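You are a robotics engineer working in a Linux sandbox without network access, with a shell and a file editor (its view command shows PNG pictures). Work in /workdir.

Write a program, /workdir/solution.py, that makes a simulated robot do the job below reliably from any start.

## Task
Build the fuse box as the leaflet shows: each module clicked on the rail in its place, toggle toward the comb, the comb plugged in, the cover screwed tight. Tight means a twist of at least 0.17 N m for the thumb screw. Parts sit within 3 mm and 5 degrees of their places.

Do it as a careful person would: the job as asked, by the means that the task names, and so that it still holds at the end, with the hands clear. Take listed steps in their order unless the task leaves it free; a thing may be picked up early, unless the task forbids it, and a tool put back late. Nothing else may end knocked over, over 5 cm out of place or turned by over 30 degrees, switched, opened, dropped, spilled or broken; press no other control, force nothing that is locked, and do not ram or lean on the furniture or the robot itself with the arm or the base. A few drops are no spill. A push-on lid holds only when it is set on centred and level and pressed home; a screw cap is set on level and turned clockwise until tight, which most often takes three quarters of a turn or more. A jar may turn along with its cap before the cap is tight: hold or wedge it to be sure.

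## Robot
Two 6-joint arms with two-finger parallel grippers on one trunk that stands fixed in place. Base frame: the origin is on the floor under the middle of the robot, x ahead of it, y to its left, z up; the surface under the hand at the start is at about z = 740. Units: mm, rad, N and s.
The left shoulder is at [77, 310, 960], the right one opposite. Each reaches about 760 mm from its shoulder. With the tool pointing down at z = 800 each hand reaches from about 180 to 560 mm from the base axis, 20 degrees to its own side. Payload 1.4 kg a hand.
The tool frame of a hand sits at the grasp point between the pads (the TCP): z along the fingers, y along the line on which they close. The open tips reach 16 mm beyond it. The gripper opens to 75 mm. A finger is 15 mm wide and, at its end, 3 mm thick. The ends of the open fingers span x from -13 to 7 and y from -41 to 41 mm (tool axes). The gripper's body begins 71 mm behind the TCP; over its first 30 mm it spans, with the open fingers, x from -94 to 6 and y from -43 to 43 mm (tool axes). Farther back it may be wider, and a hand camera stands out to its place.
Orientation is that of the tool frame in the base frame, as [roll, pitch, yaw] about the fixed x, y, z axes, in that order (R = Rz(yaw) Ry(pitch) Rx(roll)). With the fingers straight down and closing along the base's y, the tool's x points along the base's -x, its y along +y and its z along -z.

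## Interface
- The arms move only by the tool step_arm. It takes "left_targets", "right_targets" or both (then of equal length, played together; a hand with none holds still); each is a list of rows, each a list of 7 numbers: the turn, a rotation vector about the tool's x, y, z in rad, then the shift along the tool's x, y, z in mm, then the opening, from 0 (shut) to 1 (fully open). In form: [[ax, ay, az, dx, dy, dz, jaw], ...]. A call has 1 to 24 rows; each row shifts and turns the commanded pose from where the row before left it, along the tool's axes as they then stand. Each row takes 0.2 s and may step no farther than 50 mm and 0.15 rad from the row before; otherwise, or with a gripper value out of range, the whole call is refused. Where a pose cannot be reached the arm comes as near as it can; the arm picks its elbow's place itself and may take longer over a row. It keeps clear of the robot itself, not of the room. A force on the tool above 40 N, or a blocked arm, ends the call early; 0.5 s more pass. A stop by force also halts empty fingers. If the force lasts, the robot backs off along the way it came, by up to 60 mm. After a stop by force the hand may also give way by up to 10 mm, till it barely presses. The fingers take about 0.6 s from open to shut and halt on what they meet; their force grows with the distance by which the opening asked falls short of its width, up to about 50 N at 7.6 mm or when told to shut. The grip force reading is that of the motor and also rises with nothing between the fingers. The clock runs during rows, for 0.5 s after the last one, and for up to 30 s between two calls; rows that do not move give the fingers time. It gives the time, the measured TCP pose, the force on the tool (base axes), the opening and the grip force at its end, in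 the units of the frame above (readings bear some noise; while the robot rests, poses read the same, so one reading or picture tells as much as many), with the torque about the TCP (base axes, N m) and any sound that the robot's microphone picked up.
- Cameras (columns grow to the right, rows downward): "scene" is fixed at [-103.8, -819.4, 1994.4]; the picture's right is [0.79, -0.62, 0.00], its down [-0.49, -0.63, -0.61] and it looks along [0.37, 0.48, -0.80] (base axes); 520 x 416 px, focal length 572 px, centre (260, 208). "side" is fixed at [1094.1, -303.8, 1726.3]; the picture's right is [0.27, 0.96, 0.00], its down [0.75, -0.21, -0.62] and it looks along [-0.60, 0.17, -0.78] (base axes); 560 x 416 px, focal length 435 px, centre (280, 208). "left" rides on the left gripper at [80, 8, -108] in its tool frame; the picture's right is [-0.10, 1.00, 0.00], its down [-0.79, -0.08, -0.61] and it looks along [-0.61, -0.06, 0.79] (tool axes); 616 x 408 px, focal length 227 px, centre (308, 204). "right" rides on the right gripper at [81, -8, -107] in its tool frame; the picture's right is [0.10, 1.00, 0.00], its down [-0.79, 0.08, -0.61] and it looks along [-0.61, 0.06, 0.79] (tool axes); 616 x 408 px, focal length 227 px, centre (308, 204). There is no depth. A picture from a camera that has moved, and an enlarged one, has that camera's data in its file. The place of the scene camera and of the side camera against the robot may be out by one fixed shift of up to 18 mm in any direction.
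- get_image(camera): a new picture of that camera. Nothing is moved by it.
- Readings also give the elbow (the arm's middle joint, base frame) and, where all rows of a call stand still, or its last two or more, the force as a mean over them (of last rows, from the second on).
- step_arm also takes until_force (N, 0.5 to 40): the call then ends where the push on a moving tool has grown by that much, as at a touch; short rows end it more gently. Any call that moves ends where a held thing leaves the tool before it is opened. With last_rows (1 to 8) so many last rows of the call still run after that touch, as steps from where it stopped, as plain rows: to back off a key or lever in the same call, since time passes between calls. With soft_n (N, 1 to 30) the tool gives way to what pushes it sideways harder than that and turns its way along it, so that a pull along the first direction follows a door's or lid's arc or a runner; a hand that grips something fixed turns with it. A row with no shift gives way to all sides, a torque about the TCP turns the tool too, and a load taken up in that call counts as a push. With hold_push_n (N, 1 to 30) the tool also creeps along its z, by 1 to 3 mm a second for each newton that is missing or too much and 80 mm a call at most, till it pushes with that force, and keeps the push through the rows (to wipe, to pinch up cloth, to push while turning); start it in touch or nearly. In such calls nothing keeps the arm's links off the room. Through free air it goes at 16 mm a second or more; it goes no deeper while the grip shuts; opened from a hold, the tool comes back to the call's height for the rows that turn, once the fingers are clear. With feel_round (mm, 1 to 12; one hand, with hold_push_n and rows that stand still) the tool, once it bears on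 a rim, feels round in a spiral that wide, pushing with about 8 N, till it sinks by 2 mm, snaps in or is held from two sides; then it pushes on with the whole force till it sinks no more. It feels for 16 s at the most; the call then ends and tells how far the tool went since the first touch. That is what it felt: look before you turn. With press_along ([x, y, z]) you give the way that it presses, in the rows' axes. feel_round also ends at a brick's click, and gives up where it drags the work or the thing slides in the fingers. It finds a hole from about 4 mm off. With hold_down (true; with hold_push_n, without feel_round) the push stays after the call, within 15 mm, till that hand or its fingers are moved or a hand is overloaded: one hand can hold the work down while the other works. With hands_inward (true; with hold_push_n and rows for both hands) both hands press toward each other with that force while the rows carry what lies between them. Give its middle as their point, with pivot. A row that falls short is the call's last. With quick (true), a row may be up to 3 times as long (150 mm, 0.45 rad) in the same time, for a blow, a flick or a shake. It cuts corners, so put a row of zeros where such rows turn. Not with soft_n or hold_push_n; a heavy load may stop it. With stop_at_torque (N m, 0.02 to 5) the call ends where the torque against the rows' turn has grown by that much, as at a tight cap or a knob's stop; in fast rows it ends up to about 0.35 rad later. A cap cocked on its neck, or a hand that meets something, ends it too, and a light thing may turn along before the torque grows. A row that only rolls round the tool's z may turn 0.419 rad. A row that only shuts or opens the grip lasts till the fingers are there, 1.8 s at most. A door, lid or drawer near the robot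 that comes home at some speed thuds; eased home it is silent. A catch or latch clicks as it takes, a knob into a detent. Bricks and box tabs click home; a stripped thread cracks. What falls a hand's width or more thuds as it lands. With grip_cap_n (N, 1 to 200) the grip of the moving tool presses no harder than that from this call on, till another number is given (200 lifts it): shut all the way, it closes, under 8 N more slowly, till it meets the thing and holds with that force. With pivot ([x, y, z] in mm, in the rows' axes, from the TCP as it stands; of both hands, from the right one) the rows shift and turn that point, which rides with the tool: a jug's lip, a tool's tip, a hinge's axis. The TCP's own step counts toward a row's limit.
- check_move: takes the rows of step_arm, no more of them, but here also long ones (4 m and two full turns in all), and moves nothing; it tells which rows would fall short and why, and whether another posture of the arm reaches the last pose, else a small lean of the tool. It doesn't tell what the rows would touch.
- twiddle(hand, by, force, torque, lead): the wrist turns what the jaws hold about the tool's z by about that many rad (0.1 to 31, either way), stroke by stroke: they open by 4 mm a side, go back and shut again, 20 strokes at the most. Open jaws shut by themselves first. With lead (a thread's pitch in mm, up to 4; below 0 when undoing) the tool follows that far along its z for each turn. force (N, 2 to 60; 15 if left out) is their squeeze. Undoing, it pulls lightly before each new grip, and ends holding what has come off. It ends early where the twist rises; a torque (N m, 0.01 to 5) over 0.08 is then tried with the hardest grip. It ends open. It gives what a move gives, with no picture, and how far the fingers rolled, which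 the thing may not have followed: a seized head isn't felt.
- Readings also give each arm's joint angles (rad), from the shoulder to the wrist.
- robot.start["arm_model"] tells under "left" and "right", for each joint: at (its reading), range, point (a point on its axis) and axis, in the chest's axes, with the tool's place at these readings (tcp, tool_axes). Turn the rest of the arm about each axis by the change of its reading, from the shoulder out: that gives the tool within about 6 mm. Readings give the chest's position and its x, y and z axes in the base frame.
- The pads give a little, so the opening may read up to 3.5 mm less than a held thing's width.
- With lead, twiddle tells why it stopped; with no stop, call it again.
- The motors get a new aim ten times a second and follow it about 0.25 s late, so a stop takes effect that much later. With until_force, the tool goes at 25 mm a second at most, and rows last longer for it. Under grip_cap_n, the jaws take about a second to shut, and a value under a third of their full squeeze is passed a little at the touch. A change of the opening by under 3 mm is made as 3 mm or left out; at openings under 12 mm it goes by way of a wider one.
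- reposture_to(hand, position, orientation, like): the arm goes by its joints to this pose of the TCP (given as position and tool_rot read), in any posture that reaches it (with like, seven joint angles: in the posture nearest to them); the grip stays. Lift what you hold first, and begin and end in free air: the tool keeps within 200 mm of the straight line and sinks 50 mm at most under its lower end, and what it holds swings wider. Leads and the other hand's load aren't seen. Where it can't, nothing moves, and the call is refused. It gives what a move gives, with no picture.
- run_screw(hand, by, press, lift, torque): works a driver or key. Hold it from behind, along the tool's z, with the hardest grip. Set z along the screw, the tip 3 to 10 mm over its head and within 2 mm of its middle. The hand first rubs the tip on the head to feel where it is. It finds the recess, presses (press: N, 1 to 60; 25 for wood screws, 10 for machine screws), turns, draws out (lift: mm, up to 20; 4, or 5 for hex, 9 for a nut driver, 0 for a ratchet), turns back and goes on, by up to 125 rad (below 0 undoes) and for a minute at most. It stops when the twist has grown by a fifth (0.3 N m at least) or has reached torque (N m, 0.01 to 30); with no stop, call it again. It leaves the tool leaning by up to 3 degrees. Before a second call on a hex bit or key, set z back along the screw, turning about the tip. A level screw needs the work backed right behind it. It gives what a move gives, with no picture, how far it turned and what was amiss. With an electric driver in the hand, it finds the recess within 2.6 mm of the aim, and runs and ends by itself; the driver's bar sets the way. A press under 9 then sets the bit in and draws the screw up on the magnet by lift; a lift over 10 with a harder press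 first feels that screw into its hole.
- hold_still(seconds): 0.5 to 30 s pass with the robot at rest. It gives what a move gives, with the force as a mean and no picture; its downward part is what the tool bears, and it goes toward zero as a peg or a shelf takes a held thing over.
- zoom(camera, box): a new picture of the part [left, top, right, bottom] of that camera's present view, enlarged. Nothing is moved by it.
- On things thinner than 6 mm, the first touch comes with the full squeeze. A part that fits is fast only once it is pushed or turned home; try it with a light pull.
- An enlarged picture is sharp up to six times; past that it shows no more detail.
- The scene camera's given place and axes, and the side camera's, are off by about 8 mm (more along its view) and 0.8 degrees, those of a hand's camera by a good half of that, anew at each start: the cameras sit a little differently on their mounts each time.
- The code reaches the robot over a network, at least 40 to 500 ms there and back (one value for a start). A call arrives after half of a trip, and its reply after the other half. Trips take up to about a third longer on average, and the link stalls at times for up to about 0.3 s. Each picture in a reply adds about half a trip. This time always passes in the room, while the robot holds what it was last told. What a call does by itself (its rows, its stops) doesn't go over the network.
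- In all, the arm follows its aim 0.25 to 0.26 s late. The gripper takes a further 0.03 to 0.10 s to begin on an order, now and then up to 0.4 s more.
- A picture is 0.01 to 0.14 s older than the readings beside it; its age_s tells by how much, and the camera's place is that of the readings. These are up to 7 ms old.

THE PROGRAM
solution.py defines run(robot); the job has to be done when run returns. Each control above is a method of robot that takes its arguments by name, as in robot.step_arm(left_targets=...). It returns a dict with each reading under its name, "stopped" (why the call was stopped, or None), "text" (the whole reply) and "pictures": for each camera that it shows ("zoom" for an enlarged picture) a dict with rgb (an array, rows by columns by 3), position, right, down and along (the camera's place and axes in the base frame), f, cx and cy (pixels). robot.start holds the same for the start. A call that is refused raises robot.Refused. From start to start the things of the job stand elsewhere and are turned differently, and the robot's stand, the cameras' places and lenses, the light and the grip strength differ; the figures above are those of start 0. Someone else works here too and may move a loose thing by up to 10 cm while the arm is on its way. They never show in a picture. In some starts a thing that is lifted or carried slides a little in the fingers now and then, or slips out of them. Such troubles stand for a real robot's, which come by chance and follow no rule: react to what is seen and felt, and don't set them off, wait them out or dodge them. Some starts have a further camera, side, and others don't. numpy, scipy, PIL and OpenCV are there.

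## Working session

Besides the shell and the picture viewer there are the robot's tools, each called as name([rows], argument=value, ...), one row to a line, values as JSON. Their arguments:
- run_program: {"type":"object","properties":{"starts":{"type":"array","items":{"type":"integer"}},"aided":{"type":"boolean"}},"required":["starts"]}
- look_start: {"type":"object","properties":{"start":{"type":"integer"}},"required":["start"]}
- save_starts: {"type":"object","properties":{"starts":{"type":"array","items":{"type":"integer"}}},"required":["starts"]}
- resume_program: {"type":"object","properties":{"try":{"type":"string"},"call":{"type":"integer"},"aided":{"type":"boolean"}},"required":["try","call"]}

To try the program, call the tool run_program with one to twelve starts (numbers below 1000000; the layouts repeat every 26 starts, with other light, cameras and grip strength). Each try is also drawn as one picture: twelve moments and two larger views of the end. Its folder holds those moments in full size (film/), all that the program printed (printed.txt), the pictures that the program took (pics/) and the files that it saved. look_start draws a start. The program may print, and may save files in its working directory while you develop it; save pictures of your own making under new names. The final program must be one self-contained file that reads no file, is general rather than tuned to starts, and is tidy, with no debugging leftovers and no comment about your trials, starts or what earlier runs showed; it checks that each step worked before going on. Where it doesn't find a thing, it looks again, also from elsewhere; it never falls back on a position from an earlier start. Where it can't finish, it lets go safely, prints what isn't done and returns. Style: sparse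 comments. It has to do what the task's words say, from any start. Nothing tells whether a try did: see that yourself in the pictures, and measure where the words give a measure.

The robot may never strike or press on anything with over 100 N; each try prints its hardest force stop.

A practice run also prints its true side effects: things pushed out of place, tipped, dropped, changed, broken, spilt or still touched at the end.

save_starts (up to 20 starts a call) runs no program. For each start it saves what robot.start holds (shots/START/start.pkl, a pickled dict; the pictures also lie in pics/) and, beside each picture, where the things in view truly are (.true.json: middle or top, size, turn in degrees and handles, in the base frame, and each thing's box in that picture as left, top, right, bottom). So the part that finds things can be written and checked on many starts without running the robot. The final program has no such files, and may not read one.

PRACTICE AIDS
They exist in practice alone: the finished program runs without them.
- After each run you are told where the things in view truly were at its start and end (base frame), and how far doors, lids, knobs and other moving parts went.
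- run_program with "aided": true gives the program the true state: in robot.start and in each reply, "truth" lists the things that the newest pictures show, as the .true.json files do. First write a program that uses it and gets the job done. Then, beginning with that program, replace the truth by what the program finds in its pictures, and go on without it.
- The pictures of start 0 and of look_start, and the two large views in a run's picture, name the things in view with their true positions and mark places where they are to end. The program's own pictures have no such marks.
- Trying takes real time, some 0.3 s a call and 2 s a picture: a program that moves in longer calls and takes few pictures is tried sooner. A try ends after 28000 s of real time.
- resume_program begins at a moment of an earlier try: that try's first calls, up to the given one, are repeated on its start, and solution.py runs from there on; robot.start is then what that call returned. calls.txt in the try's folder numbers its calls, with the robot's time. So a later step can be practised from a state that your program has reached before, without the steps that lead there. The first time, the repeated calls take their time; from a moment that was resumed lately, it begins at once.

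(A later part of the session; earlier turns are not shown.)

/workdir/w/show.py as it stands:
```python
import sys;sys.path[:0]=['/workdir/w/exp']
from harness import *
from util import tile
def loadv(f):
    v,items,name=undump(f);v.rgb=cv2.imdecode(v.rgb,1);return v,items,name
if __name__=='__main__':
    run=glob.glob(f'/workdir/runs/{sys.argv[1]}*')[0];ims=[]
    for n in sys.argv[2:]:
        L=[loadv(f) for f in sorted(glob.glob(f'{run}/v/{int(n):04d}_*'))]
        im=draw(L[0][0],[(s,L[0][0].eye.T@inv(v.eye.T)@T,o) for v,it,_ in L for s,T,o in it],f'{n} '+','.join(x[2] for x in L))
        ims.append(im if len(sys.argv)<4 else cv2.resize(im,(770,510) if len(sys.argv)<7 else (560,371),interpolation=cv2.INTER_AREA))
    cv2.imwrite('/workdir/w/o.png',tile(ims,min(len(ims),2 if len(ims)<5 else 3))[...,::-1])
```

```bash
cd /workdir/w; sed -n 1,330p src/f_scene.py
```

```text
from e_arm import *

# ---------------------------------------------------------------- what is where

ANY_WAY = ([rot(X * a * DEG) @ rot(Y * b * DEG) for a in range(-90, 91, 30) for b in np.linspace(0, 360, 1 + int(11.9 * math.cos(a * DEG)), False)],
           [rot(X * a * DEG) for a in (25, 50, 70, 115, 150)])
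LENGTHWISE = (0, -9, 9, -18, 18, -27, 27, -36, 36)  # the cover's long edges fit anywhere along its length


class Thing:
    """mark: a paint that gives it away, where that lies, and its least and greatest area;
    rests: the ways it can lie, as turns about x and y, likeliest first; spins: its symmetry about z;
    twin: the axis of a half turn after which it looks much the same; goal: its place in the box."""

    def __init__(self, name, shape, mark=None, rests=((0, 0),), spins=1, twin=None, goal=None, weight=0.0):
        self.name, self.shape, self.mark, self.goal, self.weight = name, shape, mark, goal, weight
        self.rests = [rot(X * a * DEG) @ rot(Y * b * DEG) for a, b in rests]
        self.spins = [turn(Z * 2 * math.pi * k / spins) for k in range(spins)]
        self.twin = None if twin is None else turn(twin * math.pi, shape.middle)
        self.T, self.last, self.fast, self.seated = None, None, False, False
        self.shunned, self.missed = [], []

    def lose(self, T):
        self.T, self.last = None, apply(T, self.shape.middle)

    def refuted(self, T):
        """What counts against a pose because the fingers have found nothing there."""
        middle = apply(T, self.shape.middle)
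        alike = [np.linalg.norm(apply(U, self.shape.middle) - middle) < 15 and min(gap(U @ S, T)[1] for S in self.spins) < 25 * DEG
                 for U in self.missed]
        return 0.1 * min(2, sum(alike))

    def turns(self, rest):
        """Distinct orientations in one way of lying, a few millimetres apart."""
        full = 2 * math.pi / (len(self.spins) if abs(rest[2, 2]) > 0.99 else 1)
        steps = math.ceil(full / max(7 * DEG, min(30 * DEG, 9 / self.shape.radius)))
        return [rot(Z * full * k / steps) @ rest for k in range(steps)]

    @property
    def middle(self):
        return apply(self.T, self.shape.middle)

    def resting(self, R, xy, level=TABLE):
        middle = R @ self.shape.middle
        return pose((xy[0] - middle[0], xy[1] - middle[1], level - (self.shape.corners @ R[2]).min()), R)

    def reversal(self, view, T, others=()):
        """How much darker a view is where the part's black pieces would be if it were turned round."""
        if self.twin is None:
            return 0.0
        uv = view.project(apply(T, self.shape.corners))
        grid = np.stack(np.meshgrid(*np.linspace(uv.min(axis=0), uv.max(axis=0), 48).T), axis=-1).reshape(-1, 2)
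        grid = grid[view.inside(grid)]
        if not len(grid):
            return 0.0
        rays, black = view.rays(grid), []
        for U in (T, T @ self.twin):
            back = inv(U) @ view.eye.T
            depth, paint, _ = self.shape.cast(back[:3, 3], rays @ back[:3, :3].T, faces=True)
            black.append((paint == PAINT["black"]) & ~view.hidden(rays / np.maximum(depth, 1e-4)[:, None], others))
        light = view.sample(grid[:, None])[:, 0].max(axis=1) + 15
        own, turned = light[black[0] & ~black[1]], light[black[1] & ~black[0]]
        if min(len(own), len(turned)) < 4:
            return 0.0
        return math.log(np.median(own) / np.median(turned)) * min(1.0, min(len(own), len(turned)) / 25)

    def is_reversed(self, view, T, others=()):
        return self.reversal(view, T, others) > 0.3

    def flattened(self, T):
        """The pose turned to lie flat, if it nearly does."""
        up = max((R[2] @ S[:3, :3] for R in self.rests for S in self.spins), key=lambda v: v @ T[2, :3])
        if angle_between(up, T[2, :3]) > 11 * DEG:
            return None
        return turn(rotvec(swing(T[:3, :3] @ up, Z)), apply(T, self.shape.middle)) @ T


class Calibration:
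    """Kalman filter over the joint offsets and camera tilts of both arms, with the box as the landmark."""

    SPREAD = np.array([15, 30, 30, 40, 30, 40, 6, 6, 6]) / 1000
    JITTER = np.array([1.5, 1.5, 2.0, 2.0, 2.0, 2.0]) / 1000

    def __init__(self, arms, box):
        self.arms, self.box = arms, box
        self.P = np.diag(np.concatenate([self.SPREAD, self.SPREAD, [0, 0, 0]]) ** 2)
        self.forget_box()

    def forget(self, first, spread):
        part = slice(first, first + len(spread))
        self.P[part], self.P[:, part] = 0, 0
        self.P[part, part] = np.diag(spread) ** 2

    def forget_box(self):
        self.forget(18, [80, 80, 0.5])

    def slopes(self, view, point):
        """How a point that is fixed to the camera moves with each unknown of its arm."""
        places, axes, T = view.arm.kin.chain(view.joints + view.arm.offset)
        places, axes = np.vstack([places] + [T[:3, 3]] * 3), np.vstack([axes, T[:3, :3].T])
        return np.vstack([np.cross(axes, point - places).T, axes.T])

    def doubt(self, view, point):
        own = 9 * self.arms.index(view.arm)
        J = self.slopes(view, point)[:3]
        return math.sqrt(np.trace(J @ self.P[own:own + 9, own:own + 9] @ J.T))

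    def correct(self, view, seen, clear):
        """Takes in where a view shows the box. A surprise means that the box has moved or, failing that,
        that the view is misread or, if it is clear, that the arm's offsets are wrong."""
        arm, box, own = view.arm, self.box, 9 * self.arms.index(view.arm)
        relative, about = inv(view.eye.T) @ seen.T, shift(*seen.about)
        self.P[own:own + 6, own:own + 6] += np.eye(6) * 0.0005 ** 2
        offset, mount, place, d = arm.offset, arm.mount, box.T, np.zeros(21)
        for k in range(3):
            T = view.eye.T @ relative @ about
            J, H = self.slopes(view, T[:3, 3]), np.zeros((6, 21))
            H[:, own:own + 9], H[[0, 1, 5], [18, 19, 20]] = -J, 1
            noise = seen.covariance + (J[:, :6] * self.JITTER ** 2) @ J[:, :6].T + np.diag([0.4] * 3 + [0.003] * 3) ** 2
            error = pose_error(T, box.T @ about) + H @ d
            S = np.linalg.inv(H @ self.P @ H.T + noise)
            if k == 0 and error @ S @ error / 6 > 12:
                print("surprise", math.sqrt(error @ S @ error / 6))
                kept = self.P.copy()
                self.forget_box()
                if error @ np.linalg.solve(H @ self.P @ H.T + noise, error) / 6 > 10:
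                    self.P = kept
                    if not clear:
                        return
                    self.forget(own, 2 * self.SPREAD)
                S = np.linalg.inv(H @ self.P @ H.T + noise)
            gain = self.P @ H.T @ S
            d = gain @ error
            arm.offset, arm.mount = offset + d[own:own + 6], turn(d[own + 6:own + 9]) @ mount
            box.T = shift(d[18], d[19]) @ turn(Z * d[20], apply(place, seen.about)) @ place
            arm.aim_view(view)
        other, d = self.arms[1 - own // 9], d[9 - own:18 - own]
        other.offset, other.mount = other.offset + d[:6], turn(d[6:]) @ other.mount
        self.P = self.P - gain @ H @ self.P
        self.P = (self.P + self.P.T) / 2


def levelled(T):
    return pose((*T[:2, 3], TABLE), rot(Z * heading(T[:3, 0])))


def edge_on(view, shape, T):
    """Whether a camera is too low over the cover to tell where it is."""
    return shape is COVER and apply(inv(T), view.eye.T[:3, 3])[2] < COVER_TOP + 30


def pins_off(view, T, others):
    """The comb looks much the same a few pins along. Returns the shift that accounts for the most of its edges."""
    def evidence(x):
        outline = Outline(view, COMB, T @ shift(x=x), others, most=600)
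        return outline.count and (outline.scores(view, T[:3, 3]) - 0.15) @ outline.mm

    found = {x: evidence(x) for x in PITCH * np.arange(-3, 4)}
    best = max(found, key=found.get)
    return best if found[best] > 1.05 * found[0] + 5 else 0


def shifted_guesses(view, shape, T, mm, turns, others):
    """Poses near T, best first, that a coarse search over shifts and turns suggests."""
    middle = apply(T, shape.middle)
    finder = Finder(view, shape, middle, mm)
    found = [finder.slide(turn(Z * deg * DEG, middle) @ T, others) for deg in turns]
    return [T for _, T in sorted(found, key=lambda f: -f[0])]


class Scene:
    def __init__(self, robot):
        self.arms = [Arm(robot, "left"), Arm(robot, "right")]
        self.box = Thing("box", BOX)
        self.boards = [Thing("breaker board", BREAKER_BOARD), Thing("cover board", COVER_BOARD)]
        self.bars = [Thing(c + " bar", BARS[c], (c, (0, 0, 18), 250, 3200), ((0, 0), (90, 0), (180, 0), (0, 90)), 2, X,
                           shift(e * SOCKET_X, SOCKET_Y, FLOOR)) for c, e in (("blue", -1), ("green", 1))]
        sides, ends = ((0, 90), (0, -90)), ((90, 0), (-90, 0))
        self.module = Thing("earth leakage module", MODULE, ("white", (0, 0, 32), 1200, 11000), sides + ((0, 0),) + ends,
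                            twin=Z, goal=shift(-3 * PITCH, RAIL_Y, SEAT), weight=1.5)
        self.breakers = [Thing(c + " breaker", BREAKERS[c], (c, (0, 0, 66), 100, 2200), ((0, 0),) + sides + ends,
                               twin=Z, goal=shift((k - 1.5) * PITCH, RAIL_Y, SEAT), weight=0.8) for k, c in enumerate(RATINGS)]
        self.comb = Thing("comb", COMB, ("black", (0, -10, 17), 350, 3800), ((90, 0), (0, 0), (-133, 0), (35, 0)),
                          goal=shift(PITCH / 2, RAIL_Y + PIN_Y, SEAT + SHOULDER - PIN_HOLE))
        self.cover = Thing("cover", COVER, ("yellow", (-85, 56, COVER_TOP), 70, 600),
                           goal=shift(0, 0, LID - COVER_TOP), weight=2.0)
        self.screws = [Thing("thumb screw", SCREW, ("black", (0, 0, 24), 170, 1000), ((0, 0), (180, 0), (90, 0)), 12,
                             goal=shift(e * POST_X, 0, LID - SHAFT)) for e in (-1, 1)]
        self.parts = self.bars + [self.module] + self.breakers + [self.comb, self.cover] + self.screws
        self.things = [self.box] + self.boards + self.parts
        self.calibration = Calibration(self.arms, self.box)
        self.assembly = BOX

    def place_of(self, thing):
        for arm in self.arms:
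            if arm.part is thing:
                return arm.T @ arm.grasp
        return self.box.T @ thing.goal if thing.seated else thing.T

    def solids(self, without=(), swell=0.0):
        known = [t for t in self.things if t not in without and self.place_of(t) is not None]
        return [(t.shape, self.place_of(t), swell) for t in known] + [(TRUNK, np.eye(4), swell)]

    def seat(self, thing, seated=True):
        """Counts a part as belonging to the box, by which the box is then seen too."""
        thing.seated = seated
        solids = BOX.solids + [s.moved(t.goal) for t in self.parts if t.seated for s in t.shape.solids]
        if self.cover.seated:
            solids = [s for s in solids if (np.abs(s.corners).max(axis=0) > (129, 84, LID - 1)).any()]
        self.assembly = Shape(solids)

    def loose(self, swell, without=()):
        return self.solids([self.box, *without] + [t for t in self.parts if t.seated], swell)

    def fit_box(self, view, T, mm, others):
        for reach in (mm, 4):
            guess = Guess(T, 20, 5, BOX.middle)
            fit([(view, self.assembly, guess, others)], reach)
            T = guess.T
        score, count = agreement(view, self.assembly, T, others)
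        return score * (count > 60), guess

    def see_box(self, view, mm=6.0, least=0.35):
        """Fits the box in a view and updates the calibration. Returns the box's pose as that view shows it."""
        box, others = self.box, self.loose(2.0)
        best, seen = 0.0, None
        for mm in (max(mm, min(60, 2.5 * self.calibration.doubt(view, box.middle))), 45):
            tries = shifted_guesses(view, self.assembly, box.T, mm, (0, -4, 4), others)[:2] + [box.T] if mm > 9 else [box.T]
            best, seen = max([(best, seen)] + [self.fit_box(view, T, min(mm, 12), others) for T in tries], key=lambda f: f[0])
            if best > 0.47:
                break
        if best < least:
            print("box not seen", best)
            return None
        relative = inv(view.eye.T) @ seen.T
        print("box", view.arm.name, round(best, 2), "off", pose_error(seen.T, box.T) * [1, 1, 1, 1000, 1000, 1000])
        self.calibration.correct(view, seen, best > 0.5)
        return view.eye.T @ relative

    def ground(self, points, margin=2.0):
        """The height of the table, a board or the box under each point."""
        floor = np.full(len(points), TABLE)
        inner = (COVER.high[:2], LID) if self.cover.seated else (COVER.high[:2] - 4, FLOOR)
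        for thing, half, height in [(t, t.shape.high[:2], BOARD) for t in self.boards] + [(self.box, BOX.high[:2], BASE), (self.box, *inner)]:
            if thing.T is not None:
                floor[np.all(np.abs(apply(inv(thing.T), points)[:, :2]) < half - margin, axis=1)] = TABLE + height
        return floor

    def put_on_ground(self, thing):
        points = apply(thing.T, thing.shape.skin)
        sunk = (self.ground(points) - points[:, 2]).max()
        if abs(sunk) < 6:
            thing.T = shift(z=sunk) @ thing.T

    def sinking(self, thing, T):
        """What counts against the pose of a screw that reaches into the ground: from above, both its ends look alike."""
        if thing.shape is not SCREW:
            return 0.0
        if self.cover.seated and any(gap(self.box.T @ screw.goal @ shift(z=5.5), T)[0] < 5 for screw in self.screws):
            return 0.0
        points = apply(T, SCREW.corners)
        return 0.04 * max(0.0, (self.ground(points, 8) - points[:, 2]).max() - 5)

    def dropped(self, thing, T, eye):
        """The pose moved along the line of sight until it rests on the table or a board."""
        ray, moved = apply(T, thing.shape.middle) - eye, T
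        for _ in range(2):
            points = apply(moved, thing.shape.skin)
            floor = self.ground(points, 6) if thing in self.parts else TABLE
            moved = shift(*ray * (floor - points[:, 2]).max() / min(ray[2], -20)) @ moved
        return moved if abs(moved[2, 3] - T[2, 3]) < 18 else T

    def fit_resting(self, view, thing, T, mm, others):
        """Fits a thing that may lean, and takes it to lie flat unless that fits worse."""
        shape, eye, score = thing.shape, view.eye.T[:3, 3], 0.0
        if thing in self.parts:
            free = Guess(self.dropped(thing, T, eye), (15, 15, 4), (5, 5, 12), shape.middle)
            fit([(view, shape, free, others)], mm)
            score, T, mm = agreement(view, shape, free.T, others)[0] - self.sinking(thing, free.T), free.T, 3
        flat = thing.flattened(T)
        if flat is not None:
            bound = Guess(self.dropped(thing, flat, eye), (15, 15, 2.5), (0.6, 0.6, 12), shape.middle)
            fit([(view, shape, bound, others)], mm)
            flat_score = agreement(view, shape, bound.T, others)[0] - self.sinking(thing, bound.T)
            if flat_score > score - 0.04:
                return flat_score, bound.T
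        return score, T

    def fit_leaning(self, view, thing, T, others):
        """Fits a part closely; where it shows poorly, also tries whether it leans on an edge."""
        found = [self.fit_resting(view, thing, T, 3, others)]
        if found[0][0] < 0.55 and thing in self.parts and np.ptp(self.ground(apply(T, thing.shape.corners))) > 0:
            for axis in T[:3, :3].T[np.abs(T[2, :3]) < 0.7]:
                for deg in (-13, 13):
                    score, leaning = self.fit_resting(view, thing, turn(axis * deg * DEG, apply(T, thing.shape.middle)) @ T, 5, others)
                    found.append((score - 0.04, leaning))
        return max(found, key=lambda f: f[0])

    def track(self, view, thing, mm=6.0):
        """Corrects the pose of a resting thing. Returns how well the view shows it there."""
        others = self.solids([thing], 1.0)
        if edge_on(view, thing.shape, thing.T):
            return 0.5
        tries = [thing.T] + (shifted_guesses(view, thing.shape, thing.T, mm, (0, -10, 10), others)[:2] if mm > 6 else [])
        score, T = max((self.fit_resting(view, thing, T, min(mm, 5), others) for T in tries), key=lambda f: f[0])
        if thing is self.cover:
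            score, T = max((self.fit_resting(view, thing, T @ shift(x=x), 5, others) for x in LENGTHWISE), key=lambda f: f[0])
        score, T = self.fit_leaning(view, thing, T, others)
        if thing is self.comb and (x := pins_off(view, T, others)):
            score, T = self.fit_resting(view, thing, T @ shift(x=x), 3, others)
        if thing.is_reversed(view, T, others):
            score, T = self.fit_resting(view, thing, T @ thing.twin, 3, others)
        print("track", thing.name, round(score, 2), pose_error(T, thing.T)[:3], "z", round(apply(T, thing.shape.corners)[:, 2].min(), 1))
        if score > 0.3:
            thing.T = T
        return score

    def track_around(self, view, thing):
        """Corrects the poses of whatever lies close to a thing."""
        for near in self.boards + self.parts:
            if near is not thing and near.T is not None and self.place_of(near) is near.T:
                if clearance([(near.shape, near.T)], [(thing.shape, thing.T)], 35) < 35:
                    others, shape = self.solids([near], 1.0), near.shape
                    guess = Guess(near.T, (8, 8, 4), (0.4, 0.4, 2), np.clip(apply(inv(near.T), thing.middle), shape.low, shape.high))
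                    fit([(view, shape, guess, others)], 11)
                    score, count = agreement(view, shape, guess.T, others)
                    print("around", near.name, score, count, agreement(view, shape, near.T, others)[0], guess.offset()[:3])
                    snap(view, [(shape, guess.T, others)], "around " + near.name)
                    if count > 40 and score > max(0.28, agreement(view, shape, near.T, others)[0] + 0.05):
                        near.T = levelled(guess.T) if near in self.boards else guess.T
```

```bash
cd /workdir/w; sed -n 331,600p src/f_scene.py
```

```text
                        if near in self.parts:
                            self.put_on_ground(near)

    def see_held(self, view):
        """Corrects the pose of the part in the fingers."""
        arm = view.arm
        shape, own, others = arm.part.shape, copy.copy(view), [(self.assembly, inv(arm.T) @ self.box.T, 0.0)]
        own.eye = Guess(arm.mount)
        if edge_on(own, shape, arm.grasp):
            return
        before = agreement(own, shape, arm.grasp, others)[0]
        found, by_handle = [(before + 0.035, arm.grasp)], shape is COMB and abs(arm.grasp[1, 1]) > 0.9

        def attempt(T, mm, penalty):
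            for reach in (mm, 2):
                guess = Guess(T, (mm, 0.7, mm), (1.5, 1.5 * mm, 1.5), apply(inv(T), (0, 0, 6)))
                if shape is SCREW:  # too little of it shows to tell its distance
                    ray = unit(guess.centre() - arm.mount[:3, 3])
                    guess.weight[:3, :3] += np.outer(ray, ray) / 0.25 ** 2
                if by_handle:  # seen from above, its height and lean do not show
                    guess.weight[:3, :3] += np.outer(T[:3, 2], T[:3, 2]) / 0.01 ** 2
                    guess.weight[3:, 3:] += T[:3, :2] @ T[:3, :2].T / (0.01 * DEG) ** 2
                fit([(own, shape, guess, others)], reach)
                T = guess.T
            found.append((agreement(own, shape, T, others)[0] - penalty, T))

        for mm, slid in ((3, 0), (8, 0), (6, 7), (6, 13))[:2 if by_handle else 4]:
            if mm == 3 or max(f[0] for f in found) < (0.3 if shape is SCREW else 0.45 if slid else 1.0):
                attempt(shift(*-slid * arm.T[2, :3]) @ arm.grasp, mm, (mm + 2 * slid) / 500)
        score, T = max(found, key=lambda f: f[0])
        for x in LENGTHWISE[1:] if shape is COVER and score < 0.62 else ():
            attempt(T @ shift(x=x), 5, 0.04)
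        score, T = max(found, key=lambda f: f[0])
        if shape is COMB and (x := pins_off(own, T, others)):
            attempt(T @ shift(x=x), 8, 0)
            score, T = found[-1]
        print("held", arm.part.name, before, score, pose_error(T, arm.grasp) * [1, 1, 1, 57, 57, 57])
        if score > 0.28:
            arm.grasp = T

    @staticmethod
    def see_offered(view, back, T, mm):
        """Fits a part that one hand holds out to the other, together with each hand's fingers in the other's view.
        Returns the score and the part's pose."""
        taker, giver, shape = view.arm, back.arm, back.arm.part.shape
        M, hand, tips = inv(giver.mount) @ giver.grasp, inv(giver.mount), fingers(taker.width)
        holder = Shape([s.moved(hand) for s in fingers(giver.width).solids])
        offer = Shape([s.moved(M) for s in shape.solids] + holder.solids)

        def sights(eye, part=None):
            back.eye, own, other = eye, [(PALM, eye.T @ hand, 2.0)], [(PALM, taker.T, 2.0)]
            held = [(shape, part.T if part else eye.T @ M, 1.0)]
            if part is None:
                return [(view, offer, eye, own), (back, tips, Guess(taker.T), held + other)]
            return [(view, shape, part, own + [(holder, eye.T, 1.0)]), (back, tips, Guess(taker.T), held + other),
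                    (view, holder, eye, held + own), (back, shape, part, other + [(tips, taker.T, 1.0)])]

        def attempt(reaches, *guesses):
            for reach in reaches:
                fit(sights(*guesses), reach)
            scores = [agreement(v, s, guess.T, others)[0] for v, s, guess, others in sights(*guesses)]
            return scores[0] + 0.5 * sum(scores[1:]), scores, [guess.T for guess in guesses]

        expected, about = T @ inv(M), apply(M, shape.middle)
        starts = [expected] + (shifted_guesses(view, offer, expected, mm, (0,), []) if mm > 6 else [])
        rigid = max((attempt((min(mm, 8), 3), Guess(expected, 5, 2, about, start)) for start in starts), key=lambda f: f[0])[2][0]
        found = [attempt((6, 2), Guess(rigid, 5, 2, about), Guess(rigid @ M, 6, 4, shape.middle, rigid @ shift(*depth * unit(about)) @ M))
                 for depth in (0, -7, 7, -14)]
        _, scores, (back.eye.T, seen) = max(found, key=lambda f: f[0])
        giver.grasp = giver.mount @ inv(back.eye.T) @ seen
        snap(view, [(shape, seen, []), (holder, back.eye.T, [])], "offered")
        snap(back, [(tips, taker.T, []), (shape, seen, [])], "offered")
        print("offered", *scores, pose_error(seen, T) * [1, 1, 1, 57, 57, 57], pose_error(seen, back.eye.T @ M) * [1, 1, 1, 57, 57, 57])
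        return max(scores[0], min(scores[1:])), seen

    def search(self, view, thing, uv, mm, others, rests, level=TABLE + 6):
        """For each way of lying, the best pose of a thing whose mark shows near a pixel, with its score."""
        shape, point, tries = thing.shape, thing.mark[1], []
        finder = Finder(view, shape, view.on_level(uv, level + point[2]), mm)
        for rank, rest in enumerate(rests):
            for R in thing.turns(rest):
                T = thing.resting(R, (0, 0), level)
                mark = apply(T, point)
                score, T = finder.slide(shift(*view.on_level(uv, mark[2]) - mark) @ T, others)
                tries.append((score, rank, T))
        tries.sort(key=lambda t: -t[0])
        found = []
        for rank in [r for r in range(len(rests)) if r < len(thing.rests) or r in list(dict.fromkeys(t[1] for t in tries))[:8]]:
            own = [T for score, r, T in tries if r == rank and score > max(0.04, (0.75 if rank else 0.55) * tries[0][0])]
            fits = [self.fit_resting(view, thing, T, np.clip(shape.radius / 8, 3, 14), others) for T in own[:2 if rank else 4]]
            for _, T in sorted(fits, key=lambda f: -f[0])[:1 if rank else 2]:
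                score, T = self.fit_resting(view, thing, T, 3, others)
                if 0.2 < score < 0.45:
                    score, T = self.fit_leaning(view, thing, T, others)
                found.append((score - thing.refuted(T) / 2, 0.04 * min(rank, 2) + thing.refuted(T), T))
        return found

    def sightings(self, views, thing, others):
        """Patches that may be a thing's mark and that no known thing accounts for, the best seen first."""
        paint, point, least, most = thing.mark
        known = [(s, T, 3.0) for s, T, _ in others if s not in (BREAKER_BOARD, COVER_BOARD)]
        out = []
        for view in views:
            for uv, area in view.blobs(paint):
                p = view.on_level(uv, TABLE + 6 + point[2])
                scale, ray = view.scale(p), unit(p - view.eye.T[:3, 3])
                if not (120 < p[0] < 800 and abs(p[1]) < 740 and least < area / scale ** 2 < most):
                    continue
                if view.inside(uv) and not view.hidden(1.5 * apply(inv(view.eye.T), [p]), known)[0]:
                    rim = view.project(p + min(thing.shape.radius, 110) * np.array([X, -X, Y, -Y, 0.5 * Z, 0 * Z]))
                    shown = view.inside(rim) & ~view.hidden(view.rays(rim) * 400, [])
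                    out.append((min(scale, 2.4) * ray[2] ** 2 * shown.mean() ** 2, view, uv, p))
        return sorted(out, key=lambda s: -s[0])

    @staticmethod
    def shown_at(view, thing, others, T=None):
        """The pose of a thing as one view shows it."""
        guess = Guess(thing.T if T is None else T, (5, 5, 3), 0.8, thing.shape.middle)
        fit([(view, thing.shape, guess, others)], 7)
        return guess.T

    def support(self, views, thing, T, others):
        """How well all views together bear out a pose."""
        total, weight = 0.0, 0.35
        for view in views:
            outline = Outline(view, thing.shape, T, others)
            if outline.count > 15:
                score, count = agreement(view, thing.shape, self.shown_at(view, thing, others, T), others)
                share = min(1.0, count / 120) * min(1.0, view.scale(T[:3, 3]) / 1.7) * outline.shown
                share *= view.inside(view.project(apply(T, thing.shape.skin))).mean()
                total, weight = total + share * score, weight + share
        return total / weight - self.sinking(thing, T)

    def weigh(self, views, thing, found, others):
        """The pose among those found in one view that all views bear out best, with its score."""
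        top = max((score for score, _, _ in found), default=0)
        return max([(self.support(views, thing, T, others) - penalty, T) for score, penalty, T in found
                    if score > max(0.28, top - 0.1) and clearance([(thing.shape, shift(z=4) @ T)], others) > -5],
                   key=lambda f: f[0], default=(0.0, None))

    def accept(self, views, thing, score, T, others):
        if score > 0.2:
            thing.T = T
            if thing.twin is not None and sum(thing.reversal(view, self.shown_at(view, thing, others), others) for view in views) > 0.1:
                thing.T = thing.T @ thing.twin
        print("detect", thing.name, round(score, 2), T is not None and (apply(T, thing.shape.middle), T[2, :3]))
        return score

    def detect(self, views, thing, rests=None):
        """Finds a part in any of the views. Returns how well they show it."""
        others, best, tried = self.solids([thing], 1.0), (0.0, None), []
        for _, view, uv, p in self.sightings(views, thing, others)[:16]:
            near = [v for v, q in tried if np.linalg.norm(p - q) < 32]
            if view in near or len(near) > 2:
                continue
            tried.append((view, p))
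            found = self.search(view, thing, uv, 16, others, rests or thing.rests)
            best = max(best, self.weigh(views, thing, found, others), key=lambda f: f[0])
            if best[0] > 0.42:
                break
        return self.accept(views, thing, *best, others)

    def rummage(self, views, thing):
        """Finds a part that has fallen and may lie any way round, also in the box or on other things."""
        others = self.solids([thing], 1.0)
        best = (0.0, None) if thing.T is None else (self.support(views, thing, thing.T, others) + 0.02 - thing.refuted(thing.T), thing.T)
        around = thing.last + np.array(list(itertools.product((-45, 0, 45), (-45, 0, 45), [0])))
        tops = [apply(T, s.corners)[:, 2].max() for s, T, _ in others if s is not TRUNK and s.distance(apply(inv(T), around * [1, 1, 0] + [0, 0, TABLE + 60]), 30).min() < 25]
        levels = [self.ground(around).max() + 5] + [top - 12 for top in [max(tops, default=0)] if top > self.ground(around).max() + 35]
        tries = [(view, uv, 20, TABLE + 10) for _, view, uv, _ in self.sightings(views, thing, others)[:3]]
        tries += [(view, view.project([*thing.last[:2], level + 15]), 85, level) for view in views[:3] for level in levels]
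        for view, uv, mm, level in tries:
            if best[0] < 0.42 and view.inside(uv):
                found = self.search(view, thing, uv, mm, others, thing.rests + ANY_WAY[thing.shape is SCREW], level)
                best = max(best, self.weigh(views, thing, found, others), key=lambda f: f[0])
        return self.accept(views, thing, *best, others)

    def recheck(self, view, near):
        """Forgets the loose parts near a place that a view should show and does not."""
        for thing in self.parts:
            if thing.T is not None and self.place_of(thing) is thing.T and not thing.fast:
                others = self.solids([thing], 1.0)
                outline = Outline(view, thing.shape, thing.T, others)
                if np.linalg.norm((thing.middle - near)[:2]) < 190 and outline.count > 50 and outline.shown > 0.5:
                    score = agreement(view, thing.shape, self.shown_at(view, thing, others), others)[0]
                    if score < 0.3 and self.track(view, thing, 12) < 0.3:
                        thing.lose(thing.T)

    def sweep(self, views, thing, near, facing, others):
        """The likeliest poses, view by view, of a large thing that stands on the table near a place."""
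        near = np.array([*near[:2], TABLE + BOARD])
        for view in views:
            if view.inside(view.project(near), -100):
                finder = Finder(view, thing.shape, near, 50)
                tries = [finder.slide(thing.resting(rot(Z * (facing + deg * DEG)), near[:2] + (x, y)), others)
                         for x, y, deg in itertools.product((-80, 0, 80), (-80, 0, 80), range(-20, 21, 5))]
                for _, T in sorted(tries, key=lambda f: -f[0])[:4]:
                    yield view, T

    def detect_box(self, views):
        best = 0.35
        for near in itertools.product((620, 400), (0, -200, 200)):
            for view, T in self.sweep(views, self.box, near, -math.pi / 2, []):
                score, guess = self.fit_box(view, T, 14, [])
                if score > best:
                    best, self.box.T = score, levelled(guess.T)
            if self.box.T is not None:
                break
        print("detect box", round(best, 2))

    def detect_board(self, views, board, near):
        others = self.solids([board], 1.0)
        found = [self.fit_resting(view, board, self.fit_resting(view, board, T, 14, others)[1], 5, others)
                 for view, T in self.sweep(views, board, near, heading(self.box.T[:3, 0]), others)]
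        found = [(self.support(views, board, T, others), T) for _, T in sorted(found, key=lambda f: -f[0])[:6]]
        score, T = max(found, key=lambda f: f[0], default=(0, None))
        if score > 0.15:
            board.T = levelled(T)
        print("detect", board.name, round(score, 2))

    def refine(self, views, thing):
        """Fits a known part anew in the view that shows it best."""
        others = self.solids([thing], 1.0)
        self.track(max(views, key=lambda v: Outline(v, thing.shape, thing.T, others, most=2000).count), thing)

    def balance(self, views):
        """Takes the colour cast out of each camera, by the white floor of the box."""
        floor = apply(self.box.T, list(itertools.product(range(-95, 96, 5), (-60, -50, -40, 15, 22), [FLOOR])))
        for arm in self.arms:
            own, colours = [v for v in views if v.arm is arm], [np.zeros((0, 3))]
            for view in own:
                uv = view.project(floor)
                uv = uv[view.inside(uv) & ~view.hidden(apply(inv(view.eye.T), floor), [])].astype(int)
                colours.append(view.rgb[uv[:, 1], uv[:, 0]])
            colours = np.vstack(colours)
            colours = colours[colours.max(axis=1) < 240]
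            if len(colours) > 40:
                white = np.median(colours, axis=0)
                arm.gains = np.array([0.96, 1.005, 1.035]) * white.mean() / white
            for view in own:
                view.balance(arm.gains)

    def calibrate(self, views):
        """Takes in the clearest sights of the box first, since a poor one may be a false fit."""
        waiting = list(views)
        for least in (0.47, 0.37):
            for view in list(waiting):
                view.arm.aim_view(view)
                if not view.inside(view.project(self.box.middle), -50) or self.see_box(view, 15, least) is not None:
                    waiting.remove(view)
        for view in views:
            view.arm.aim_view(view)

    def detect_all(self, views):
        """Looks for everything that is not yet known."""
        tall = [t for t in [self.cover] + self.breakers if t.T is None]
        for thing in tall:
            self.detect(views, thing, thing.rests[:1])
        for board, on_it in zip(self.boards, (self.breakers, [self.cover])):
            middles = [t.middle for t in on_it if t.T is not None]
            if board.T is None and middles:
                self.detect_board(views, board, np.mean(middles, axis=0) + 50 * (Y if len(on_it) == 1 else X))
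        for thing in tall:
            if thing.T is not None:
                self.refine(views, thing)
        for thing in self.parts:
            if thing.T is None:
                self.detect(views, thing, thing.rests[:2] if thing in self.bars else None)
```

```bash
cd /workdir/runs/050_start56; grep -n "bar" log.txt | head -60; echo; tail -40 log.txt | cut -c1-200
```

```text
34:[85] detect blue bar 0.44 (array([721.2, 425.5, 750.3]), array([ 0., -0.,  1.]))
35:[85] detect green bar 0.47 (array([602.6, 138.7, 755.9]), array([-0., -0.,  1.]))
58:[159] chain green bar ['left 11.9 stand']
60:[164] track green bar 0.65 [ 0.9 -2.4 -0.1] z 740.2
61:[166] track green bar 0.64 [ 2.  -0.4 -0.3] z 739.8
63:[176] closed green bar 11.0 of 11.9
64:[179] held green bar 0.16 0.51 [-7.5 -0.3  1.2  0.6 -0.6 -0. ]
65:[179] chain green bar ['left 11.9 stand']
66:[183] held green bar 0.2 0.54 [ 6.9 -0.   7.6 -0.1  8.9  0. ]
67:[191] set down green bar [-1.1 -1.4  0.7 -0.4  0.2 -0.1]
68:[197] track green bar 0.72 [ 0.2 -1.5  1.4] z 741.1
141:[674] chain blue bar ['left 70.0 stand', 'left 11.9 fit']
143:[678] track blue bar 0.58 [-0.5  0.3 -3.5] z 736.6
144:[678] chain blue bar ['left 11.9 fit']
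145:[682] track blue bar 0.6 [-0.8  0.8 -3.8] z 736.2
146:[684] track blue bar 0.54 [ 2.1 -0.5  0.8] z 737.1
148:[694] closed blue bar 0.0 of 11.9
149:[696] TROUBLE Trying again: the fingers missed the blue bar.
152:[710] detect blue bar 0.45 (array([737.3, 430.2, 743.5]), array([-0.,  1.,  0.]))
153:[717] detect blue bar 0.53 (array([738.4, 431.3, 741.8]), array([0., 1., 0.]))
154:[725] detect blue bar 0.55 (array([738.3, 429.4, 743.2]), array([-0.,  1.,  0.]))
155:[725] detect blue bar 0.61 (array([738.3, 429.4, 743.2]), array([-0.,  1.,  0.]))
158:[725] chain blue bar None
159:[727] track blue bar 0.63 [ 3.9  1.4 -2.2] z 737.8
160:[727] chain blue bar None
161:[727] chain blue bar None
162:[727] chain blue bar None
163:[727] TROUBLE Trying again: found no way to handle the blue bar.
166:[734] chain blue bar None
167:[737] track blue bar 0.63 [-4.  -0.8 -3.6] z 736.3
168:[737] chain blue bar None
169:[737] chain blue bar None
170:[737] TROUBLE Trying again: found no way to handle the blue bar.
173:[744] chain blue bar None
174:[747] track blue bar 0.64 [ 3.3  0.2 -3.4] z 736.7
175:[747] chain blue bar None
176:[747] chain blue bar None
177:[747] TROUBLE Trying again: found no way to handle the blue bar.
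180:[754] chain blue bar None
181:[757] track blue bar 0.63 [-4.4 -1.1 -4.5] z 735.4
182:[757] chain blue bar None
183:[757] chain blue bar None
184:[757] TROUBLE Trying again: found no way to handle the blue bar.
187:[764] chain blue bar None
188:[767] track blue bar 0.6 [ 3.1  0.7 -4.4] z 735.8
189:[767] chain blue bar None
190:[767] chain blue bar None
191:[767] TROUBLE Trying again: found no way to handle the blue bar.
192:[773] Not done: blue bar, green bar, earth leakage module, orange breaker, blue breaker, blue breaker, yellow breaker, yellow breaker, red breaker, comb, cover, thumb screw, thumb screw.

[725] detect blue bar 0.55 (array([738.3, 429.4, 743.2]), array([-0.,  1.,  0.]))
[725] detect blue bar 0.61 (array([738.3, 429.4, 743.2]), array([-0.,  1.,  0.]))
[725] detect thumb screw 0.0 False
[725] detect thumb screw 0.0 False
[725] chain blue bar None
[727] track blue bar 0.63 [ 3.9  1.4 -2.2] z 737.8
[727] chain blue bar None
[727] chain blue bar None
[727] chain blue bar None
[727] TROUBLE Trying again: found no way to handle the blue bar.
[727] == STATE trouble t 959.3 cpu 140.11 wall 1109.96
[734] box left 0.49 off [  2.2  -1.6   1.1 -11.5 -10.3  -4.1]
[734] chain blue bar None
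[737] track blue bar 0.63 [-4.  -0.8 -3.6] z 736.3
[737] chain blue bar None
[737] chain blue bar None
[737] TROUBLE Trying again: found no way to handle the blue bar.
[737] == STATE trouble t 983.2 cpu 144.1 wall 1128.68
[744] box left 0.47 off [  1.9  -1.1   0.8 -10.1 -11.3  -3.1]
[744] chain blue bar None
[747] track blue bar 0.64 [ 3.3  0.2 -3.4] z 736.7
[747] chain blue bar None
[747] chain blue bar None
[747] TROUBLE Trying again: found no way to handle the blue bar.
[747] == STATE trouble t 1005.2 cpu 148.35 wall 1146.58
[754] box left 0.49 off [  0.5  -2.    0.9 -10.4  -5.6  -1.7]
[754] chain blue bar None
[757] track blue bar 0.63 [-4.4 -1.1 -4.5] z 735.4
[757] chain blue bar None
[757] chain blue bar None
[757] TROUBLE Trying again: found no way to handle the blue bar.
[757] == STATE trouble t 1027.1 cpu 152.76 wall 1164.85
[764] box left 0.49 off [  1.   -1.9   0.2 -11.1  -6.9  -1.7]
[764] chain blue bar None
[767] track blue bar 0.6 [ 3.1  0.7 -4.4] z 735.8
[767] chain blue bar None
[767] chain blue bar None
[767] TROUBLE Trying again: found no way to handle the blue bar.
[773] Not done: blue bar, green bar, earth leakage module, orange breaker, blue breaker, blue breaker, yellow breaker, yellow breaker, red breaker, comb, cover, thumb screw, thumb screw.
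[773] == STATE end t 1062.9 cpu 157.01 wall 1190.85
```

```bash
cd /workdir/w; cat src/e_arm.py
```

```text
from d_fit import *

# ---------------------------------------------------------------- arms

def pose_error(goal, T):
    return np.concatenate([goal[:3, 3] - T[:3, 3], rotvec(goal[:3, :3] @ T[:3, :3].T)])


class Trouble(Exception):
    """A step did not work."""


class Arm:
    """One arm. Its joints are soft and stick, so motor aims lead the wanted angles by the learnt friction."""

    SLACK = np.array([4.0, 1.6, 0.3, 0.6, 2.1, 1.2]) / 1000
    SCATTER = np.array([1.0, 2.5, 6.0, 3.0, 2.0, 2.0]) / 1000
    LEAD = np.array([[-6, -31, -20, -18, -14, -14], [6, 26, 17, 16, 15, 14]]) / 1000
    STIFFNESS = np.array([80.0, 80.0, 80.0, 40.0, 10.0, 10.0])
    CHOICES = [np.flatnonzero(c) for c in itertools.product((0, 1), repeat=6)][1:]

    def __init__(self, robot, name):
        self.robot, self.name, self.sign = robot, name, 1 if name == "left" else -1
        start = robot.start
        self.kin = Kinematics(start["arm_model"][name], np.array(start["chest position"]))
        self.offset, self.slack = np.zeros(6), np.zeros(6)
        self.lead = self.LEAD.copy()
        self.part = self.grasp = self.pinch = self.motors = None
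        self.held_width, self.heard = 0.0, ""
        self.read(start)
        self.aim, self.jaw = self.motors.copy(), self.width
        picture = start["pictures"][name]
        self.lens, self.frame = picture["f"], np.array(np.shape(picture["rgb"])[1::-1], float)
        self.mount = self.told_mount = inv(self.kin.forward(self.motors)) @ camera_pose(picture)
        self.gains = np.ones(3)

    def read(self, reply):
        n = self.name
        told = pose(reply[n + "_position"], Rotation.from_euler("xyz", reply[n + "_tool_rot"]).as_matrix())
        self.update(told, self.kin.angles(reply[n + "_joint angles"]))
        self.reply, self.width = reply, float(reply[n + "_grip_width"])
        self.heard += "".join(line for line in reply.get("text", "").splitlines() if line.startswith("heard"))
        self.force = np.array(reply.get(n + "_mean force") or reply[n + "_ft_force"], float)

    def update(self, told, q):
        w = np.repeat([1 / 0.2, 1000], 3)
        J = self.kin.jacobian(q) * w[:, None]
        q = q + np.linalg.solve(J.T @ J + 1e6 * np.eye(6), J.T @ (w * pose_error(told, self.kin.forward(q))))
        if self.motors is not None:
            self.slack = np.clip(self.slack - (q - self.motors), -self.SLACK, self.SLACK)
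        self.motors = q

    def resync(self, aim):
        """Gives the motors a known aim, since the sum of many rows drifts and a stop changes it."""
        T = self.kin.forward(aim)
        with contextlib.suppress(self.robot.Refused):
            self.read(self.robot.reposture_to(hand=self.name, position=T[:3, 3].tolist(), like=self.kin.readings(aim),
                                              orientation=Rotation.from_matrix(T[:3, :3]).as_euler("xyz").tolist()))
        self.aim = aim

    def look(self, points=None, border=12.0, most=4.0):
        """A picture from the hand camera, enlarged to just hold the given points."""
        box = None
        if points is not None:
            local = apply(inv(self.T @ self.mount), points)
            local[:, 2] = np.maximum(local[:, 2], 40)
            uv, pad = local[:, :2] / local[:, 2:] * self.lens + self.frame / 2, border * self.lens / local[:, 2:]
            low, high = np.maximum((uv - pad).min(axis=0), 0), np.minimum((uv + pad).max(axis=0), self.frame)
            share = max(((high - low) / self.frame).max(), 1 / most)
            if share < 0.9:
                corner = np.clip((low + high - share * self.frame) / 2, 0, (1 - share) * self.frame)
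                box = [*corner, *(corner + share * self.frame)]
        return self.view(self.picture(box))

    def scan(self):
        """The upper two thirds of the hand camera's view, pieced together from enlarged pictures."""
        w, h = self.frame / 3
        tiles = [[self.picture([x * w, y * h, (x + 1) * w, (y + 1) * h]) for x in range(3)] for y in range(2)]
        return self.view(dict(tiles[0][0], rgb=np.vstack([np.hstack([tile["rgb"] for tile in row]) for row in tiles])))

    def picture(self, box=None):
        if box is None:
            picture = self.robot.get_image(camera=self.name)["pictures"][self.name]
        else:
            picture = self.robot.zoom(camera=self.name, box=[float(v) for v in box])["pictures"]["zoom"]
        told = camera_pose(picture)
        self.told_mount = blend(self.told_mount, inv(self.kin.forward(self.motors)) @ told, 0.3)
        self.update(told @ inv(self.told_mount), self.motors)
        return picture

    def view(self, picture):
        view = View(picture, Guess(self.T @ self.mount), self.gains)
        view.arm, view.joints = self, self.motors + self.slack
        view.riders = [(shape, inv(self.mount), 1.2) for shape in (fingers(self.width), PALM)]
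        return view

    def aim_view(self, view):
        """Brings an earlier view up to the present calibration."""
        view.eye.T = self.kin.forward(view.joints + self.offset) @ self.mount

    @property
    def q(self):
        return self.motors + self.offset + self.slack

    @property
    def T(self):
        return self.kin.forward(self.q)

    def send(self, aims, still=0, **options):
        """Plays motor aims, one row or more for each. Returns why the robot stopped them, if it did."""
        rows, ends, at = [], [], self.aim
        before = self.kin.forward(at)
        for aim in list(aims) + [aims[-1] if len(aims) else at] * still:
            aim = self.kin.clamp(aim)
            mm, rad = gap(before, self.kin.forward(aim))
            parts = max(1, math.ceil(max(mm / 45, rad / 0.135)))
            for k in range(1, parts + 1):
                ends.append(at + (aim - at) * k / parts)
                T = self.kin.forward(ends[-1])
                step = inv(before) @ T
                rows.append([float(v) for v in (*rotvec(step), *step[:3, 3], min(1.0, max(0.0, self.jaw / 75)))])
                before = T
            at = aim
        for k in range(0, len(rows), 24):
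            reply = self.robot.step_arm(**{self.name + "_targets": rows[k:k + 24]}, **options)
            self.aim = ends[min(k + 24, len(rows)) - 1]
            self.read(reply)
            if reply["stopped"]:
                print("STOP", self.name, reply["stopped"])
                self.resync(self.motors)
                return reply["stopped"]
        return None

    def aim_for(self, q, way):
        """Motor aims that bring the joints to q, coming the given ways; a joint with no way rests."""
        lead = np.where(way > 0, self.lead[1], np.where(way < 0, self.lead[0], self.lead.mean(axis=0)))
        return q - self.offset + np.where(way == 0, -self.slack, way * self.SLACK) + lead + self.bearing(q)

    def strain(self, q, force):
        """How far the motor aims must lead for the tool to give a force."""
        return self.kin.jacobian(q)[:3].T @ force / self.STIFFNESS / 800

    def bearing(self, q):
        return self.strain(q, self.part.weight * Z) if self.part else 0.0

    def learn(self, way, before, rate):
        lag, moved = self.aim - self.motors - self.bearing(self.q), (self.motors - before) * way > 0.0015
        for j in np.flatnonzero(way):
            k = int(way[j] > 0)
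            change = lag[j] - self.lead[k, j]
            if moved[j] or change * way[j] > 0:
                change = rate * np.clip(change, -0.015, 0.015) if moved[j] else np.clip(change, -0.005, 0.005)
                self.lead[:, j] += change * np.where(np.arange(2) == k, 1.0, 0.3)
        self.lead = np.clip(self.lead, self.LEAD - 0.014, self.LEAD + 0.014)

    def follow(self, path, free=True, **options):
        """Runs through joint angles, one row each."""
        here, way, aims, before = self.q, np.zeros(6), [], self.motors
        for k, q in enumerate(path):
            ahead = path[min(k + 2, len(path) - 1)] - here
            turned = np.where(np.abs(ahead) > 0.002, np.sign(ahead), way)
            if not aims:
                aims.append(self.aim_for(here, turned))
            way, here = turned, q
            aims.append(self.aim_for(q, way))
        stop = self.send(aims, still=1, **options)
        if free and not stop:
            self.learn(way, before, 0.4)
        return stop

    def trim(self, goal, weights, point):
        """One small step toward a pose, by the joints that do it most surely."""
        T = self.T
        error = pose_error(goal @ shift(*point), T @ shift(*point)) * weights
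        J = self.kin.jacobian(self.q)
        J[:3] += np.cross(J[3:].T, T[:3, :3] @ point).T
        J *= weights[:, None]
        doubt = np.sum(J * J, axis=0) * self.SCATTER ** 2
        best, step = error @ error, np.zeros(6)
        for joints in self.CHOICES:
            A = J[:, joints]
            d = np.linalg.solve(A.T @ A + 400 * np.eye(len(joints)), A.T @ error)
            cost = np.sum((error - A @ d) ** 2) + doubt[joints].sum()
            if cost < best:
                best, step = cost, np.zeros(6)
                step[joints] = d
        if not step.any():
            return False
        way, before = np.sign(step), self.motors
        self.send([self.aim_for(self.q, way), self.aim_for(self.q + step, way)], still=1)
        self.learn(way, before, 0.7)
        return True

    def nearest(self, T, point=(0, 0, 0)):
        return self.kin.forward(self.kin.reach(T, self.offset, point))

    def settle(self, goal, across=0.7, height=1.2, deg=0.8, point=(0, 0, 0), tries=5):
        """Trims the pose until a point on the tool is within the tolerances."""
        weights, point = 1 / np.array([across, across, height] + [deg * DEG] * 3), np.array(point, float)
        goal = self.nearest(goal, point)
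        for _ in range(tries):
            if np.abs(pose_error(goal @ shift(*point), self.T @ shift(*point)) * weights).max() < 1:
                return True
            if gap(goal, self.T)[0] > 16 or not self.trim(goal, weights, point):
                break
        return False

    def arc(self, mm):
        """The motion that raises the tool by the shoulder alone."""
        points, axes, _ = self.kin.chain(self.q)
        return turn(axes[1] * mm / self.kin.jacobian(self.q)[2, 1], points[1])

    def dip(self, mm):
        """Lowers the tool on that arc, which the friction of the other joints cannot spoil."""
        step = -mm / self.kin.jacobian(self.q)[2, 1] * np.eye(6)[1]
        return self.send([self.aim_for(self.q + share * step, np.sign(step)) for share in (0, 0.5, 1)], still=1)

    def line(self, goal, mm=25.0, start=None):
        start = self.T if start is None else start
        far, angle = gap(start, goal)
        n = max(1, math.ceil(max(far / mm, angle / (mm * 0.004))))
        return [self.kin.reach(blend(start, goal, k / n), self.offset) for k in range(1, n + 1)]

    def slide(self, goal, mm=25.0, **options):
        return self.follow(self.line(goal, mm), **options)

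    def push(self, force, base):
        """Leans on something with a force (base axes), on top of the given motor aims."""
        return self.send([base + self.strain(self.q, force)], still=2)

    def relax(self):
        self.send([self.aim_for(self.q, np.zeros(6))], still=1)

    def grip(self, width, **options):
        self.jaw = width
        return self.send([self.aim], **options)

    def find_mount(self):
        """Finds where the camera sits from the outline of the fingers at two openings."""
        mount = self.mount
        hand, shots = Guess(np.eye(4), 5, 0.45, mount[:3, 3]), []
        for width in (75, 25):
            self.grip(width)
            view = View(self.picture(np.array([1, 1, 2, 2]) / 3 * np.tile(self.frame, 2)), Guess(mount))
            shots.append((view, fingers(self.width), hand, [(PALM, shift(3, 0, 16), 0)]))
        fit(shots, 14)
        fit(shots, 3)
        self.mount = inv(hand.T) @ mount
```

```bash
cd /workdir/w; sed -n 141,150p /workdir/runs/050_start56/log.txt; sed -n 680,700p /workdir/runs/050_start56/calls.txt | cut -c1-220; python3 show.py 050_start56 678 682 684 710 727
```

```text
[674] chain blue bar ['left 70.0 stand', 'left 11.9 fit']
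[678] around breaker board 0.3 118 0.01 [-6.5  2.5 -2.1]
[678] track blue bar 0.58 [-0.5  0.3 -3.5] z 736.6
[678] chain blue bar ['left 11.9 fit']
[682] track blue bar 0.6 [-0.8  0.8 -3.8] z 736.2
[684] track blue bar 0.54 [ 2.1 -0.5  0.8] z 737.1
[693] at grasp [-2.6 -0.8 -3.  -0.   0.8  0.1]
[694] closed blue bar 0.0 of 11.9
[696] TROUBLE Trying again: the fingers missed the blue bar.
[696] == STATE trouble t 917.7 cpu 128.93 wall 1066.56
680 897.7 s step_arm
681 898.5 s reposture_to
682 898.7 s zoom
683 901.1 s step_arm
684 901.2 s zoom
685 902.7 s step_arm
686 903.9 s step_arm
687 905.1 s step_arm
688 906.8 s step_arm
689 908.0 s step_arm
690 909.2 s step_arm
691 910.7 s step_arm
692 911.9 s step_arm
693 913.1 s step_arm
694 914.5 s step_arm
695 915.9 s step_arm
696 917.7 s step_arm
697 918.6 s reposture_to
698 919.6 s step_arm
699 920.5 s reposture_to
700 921.5 s step_arm
```

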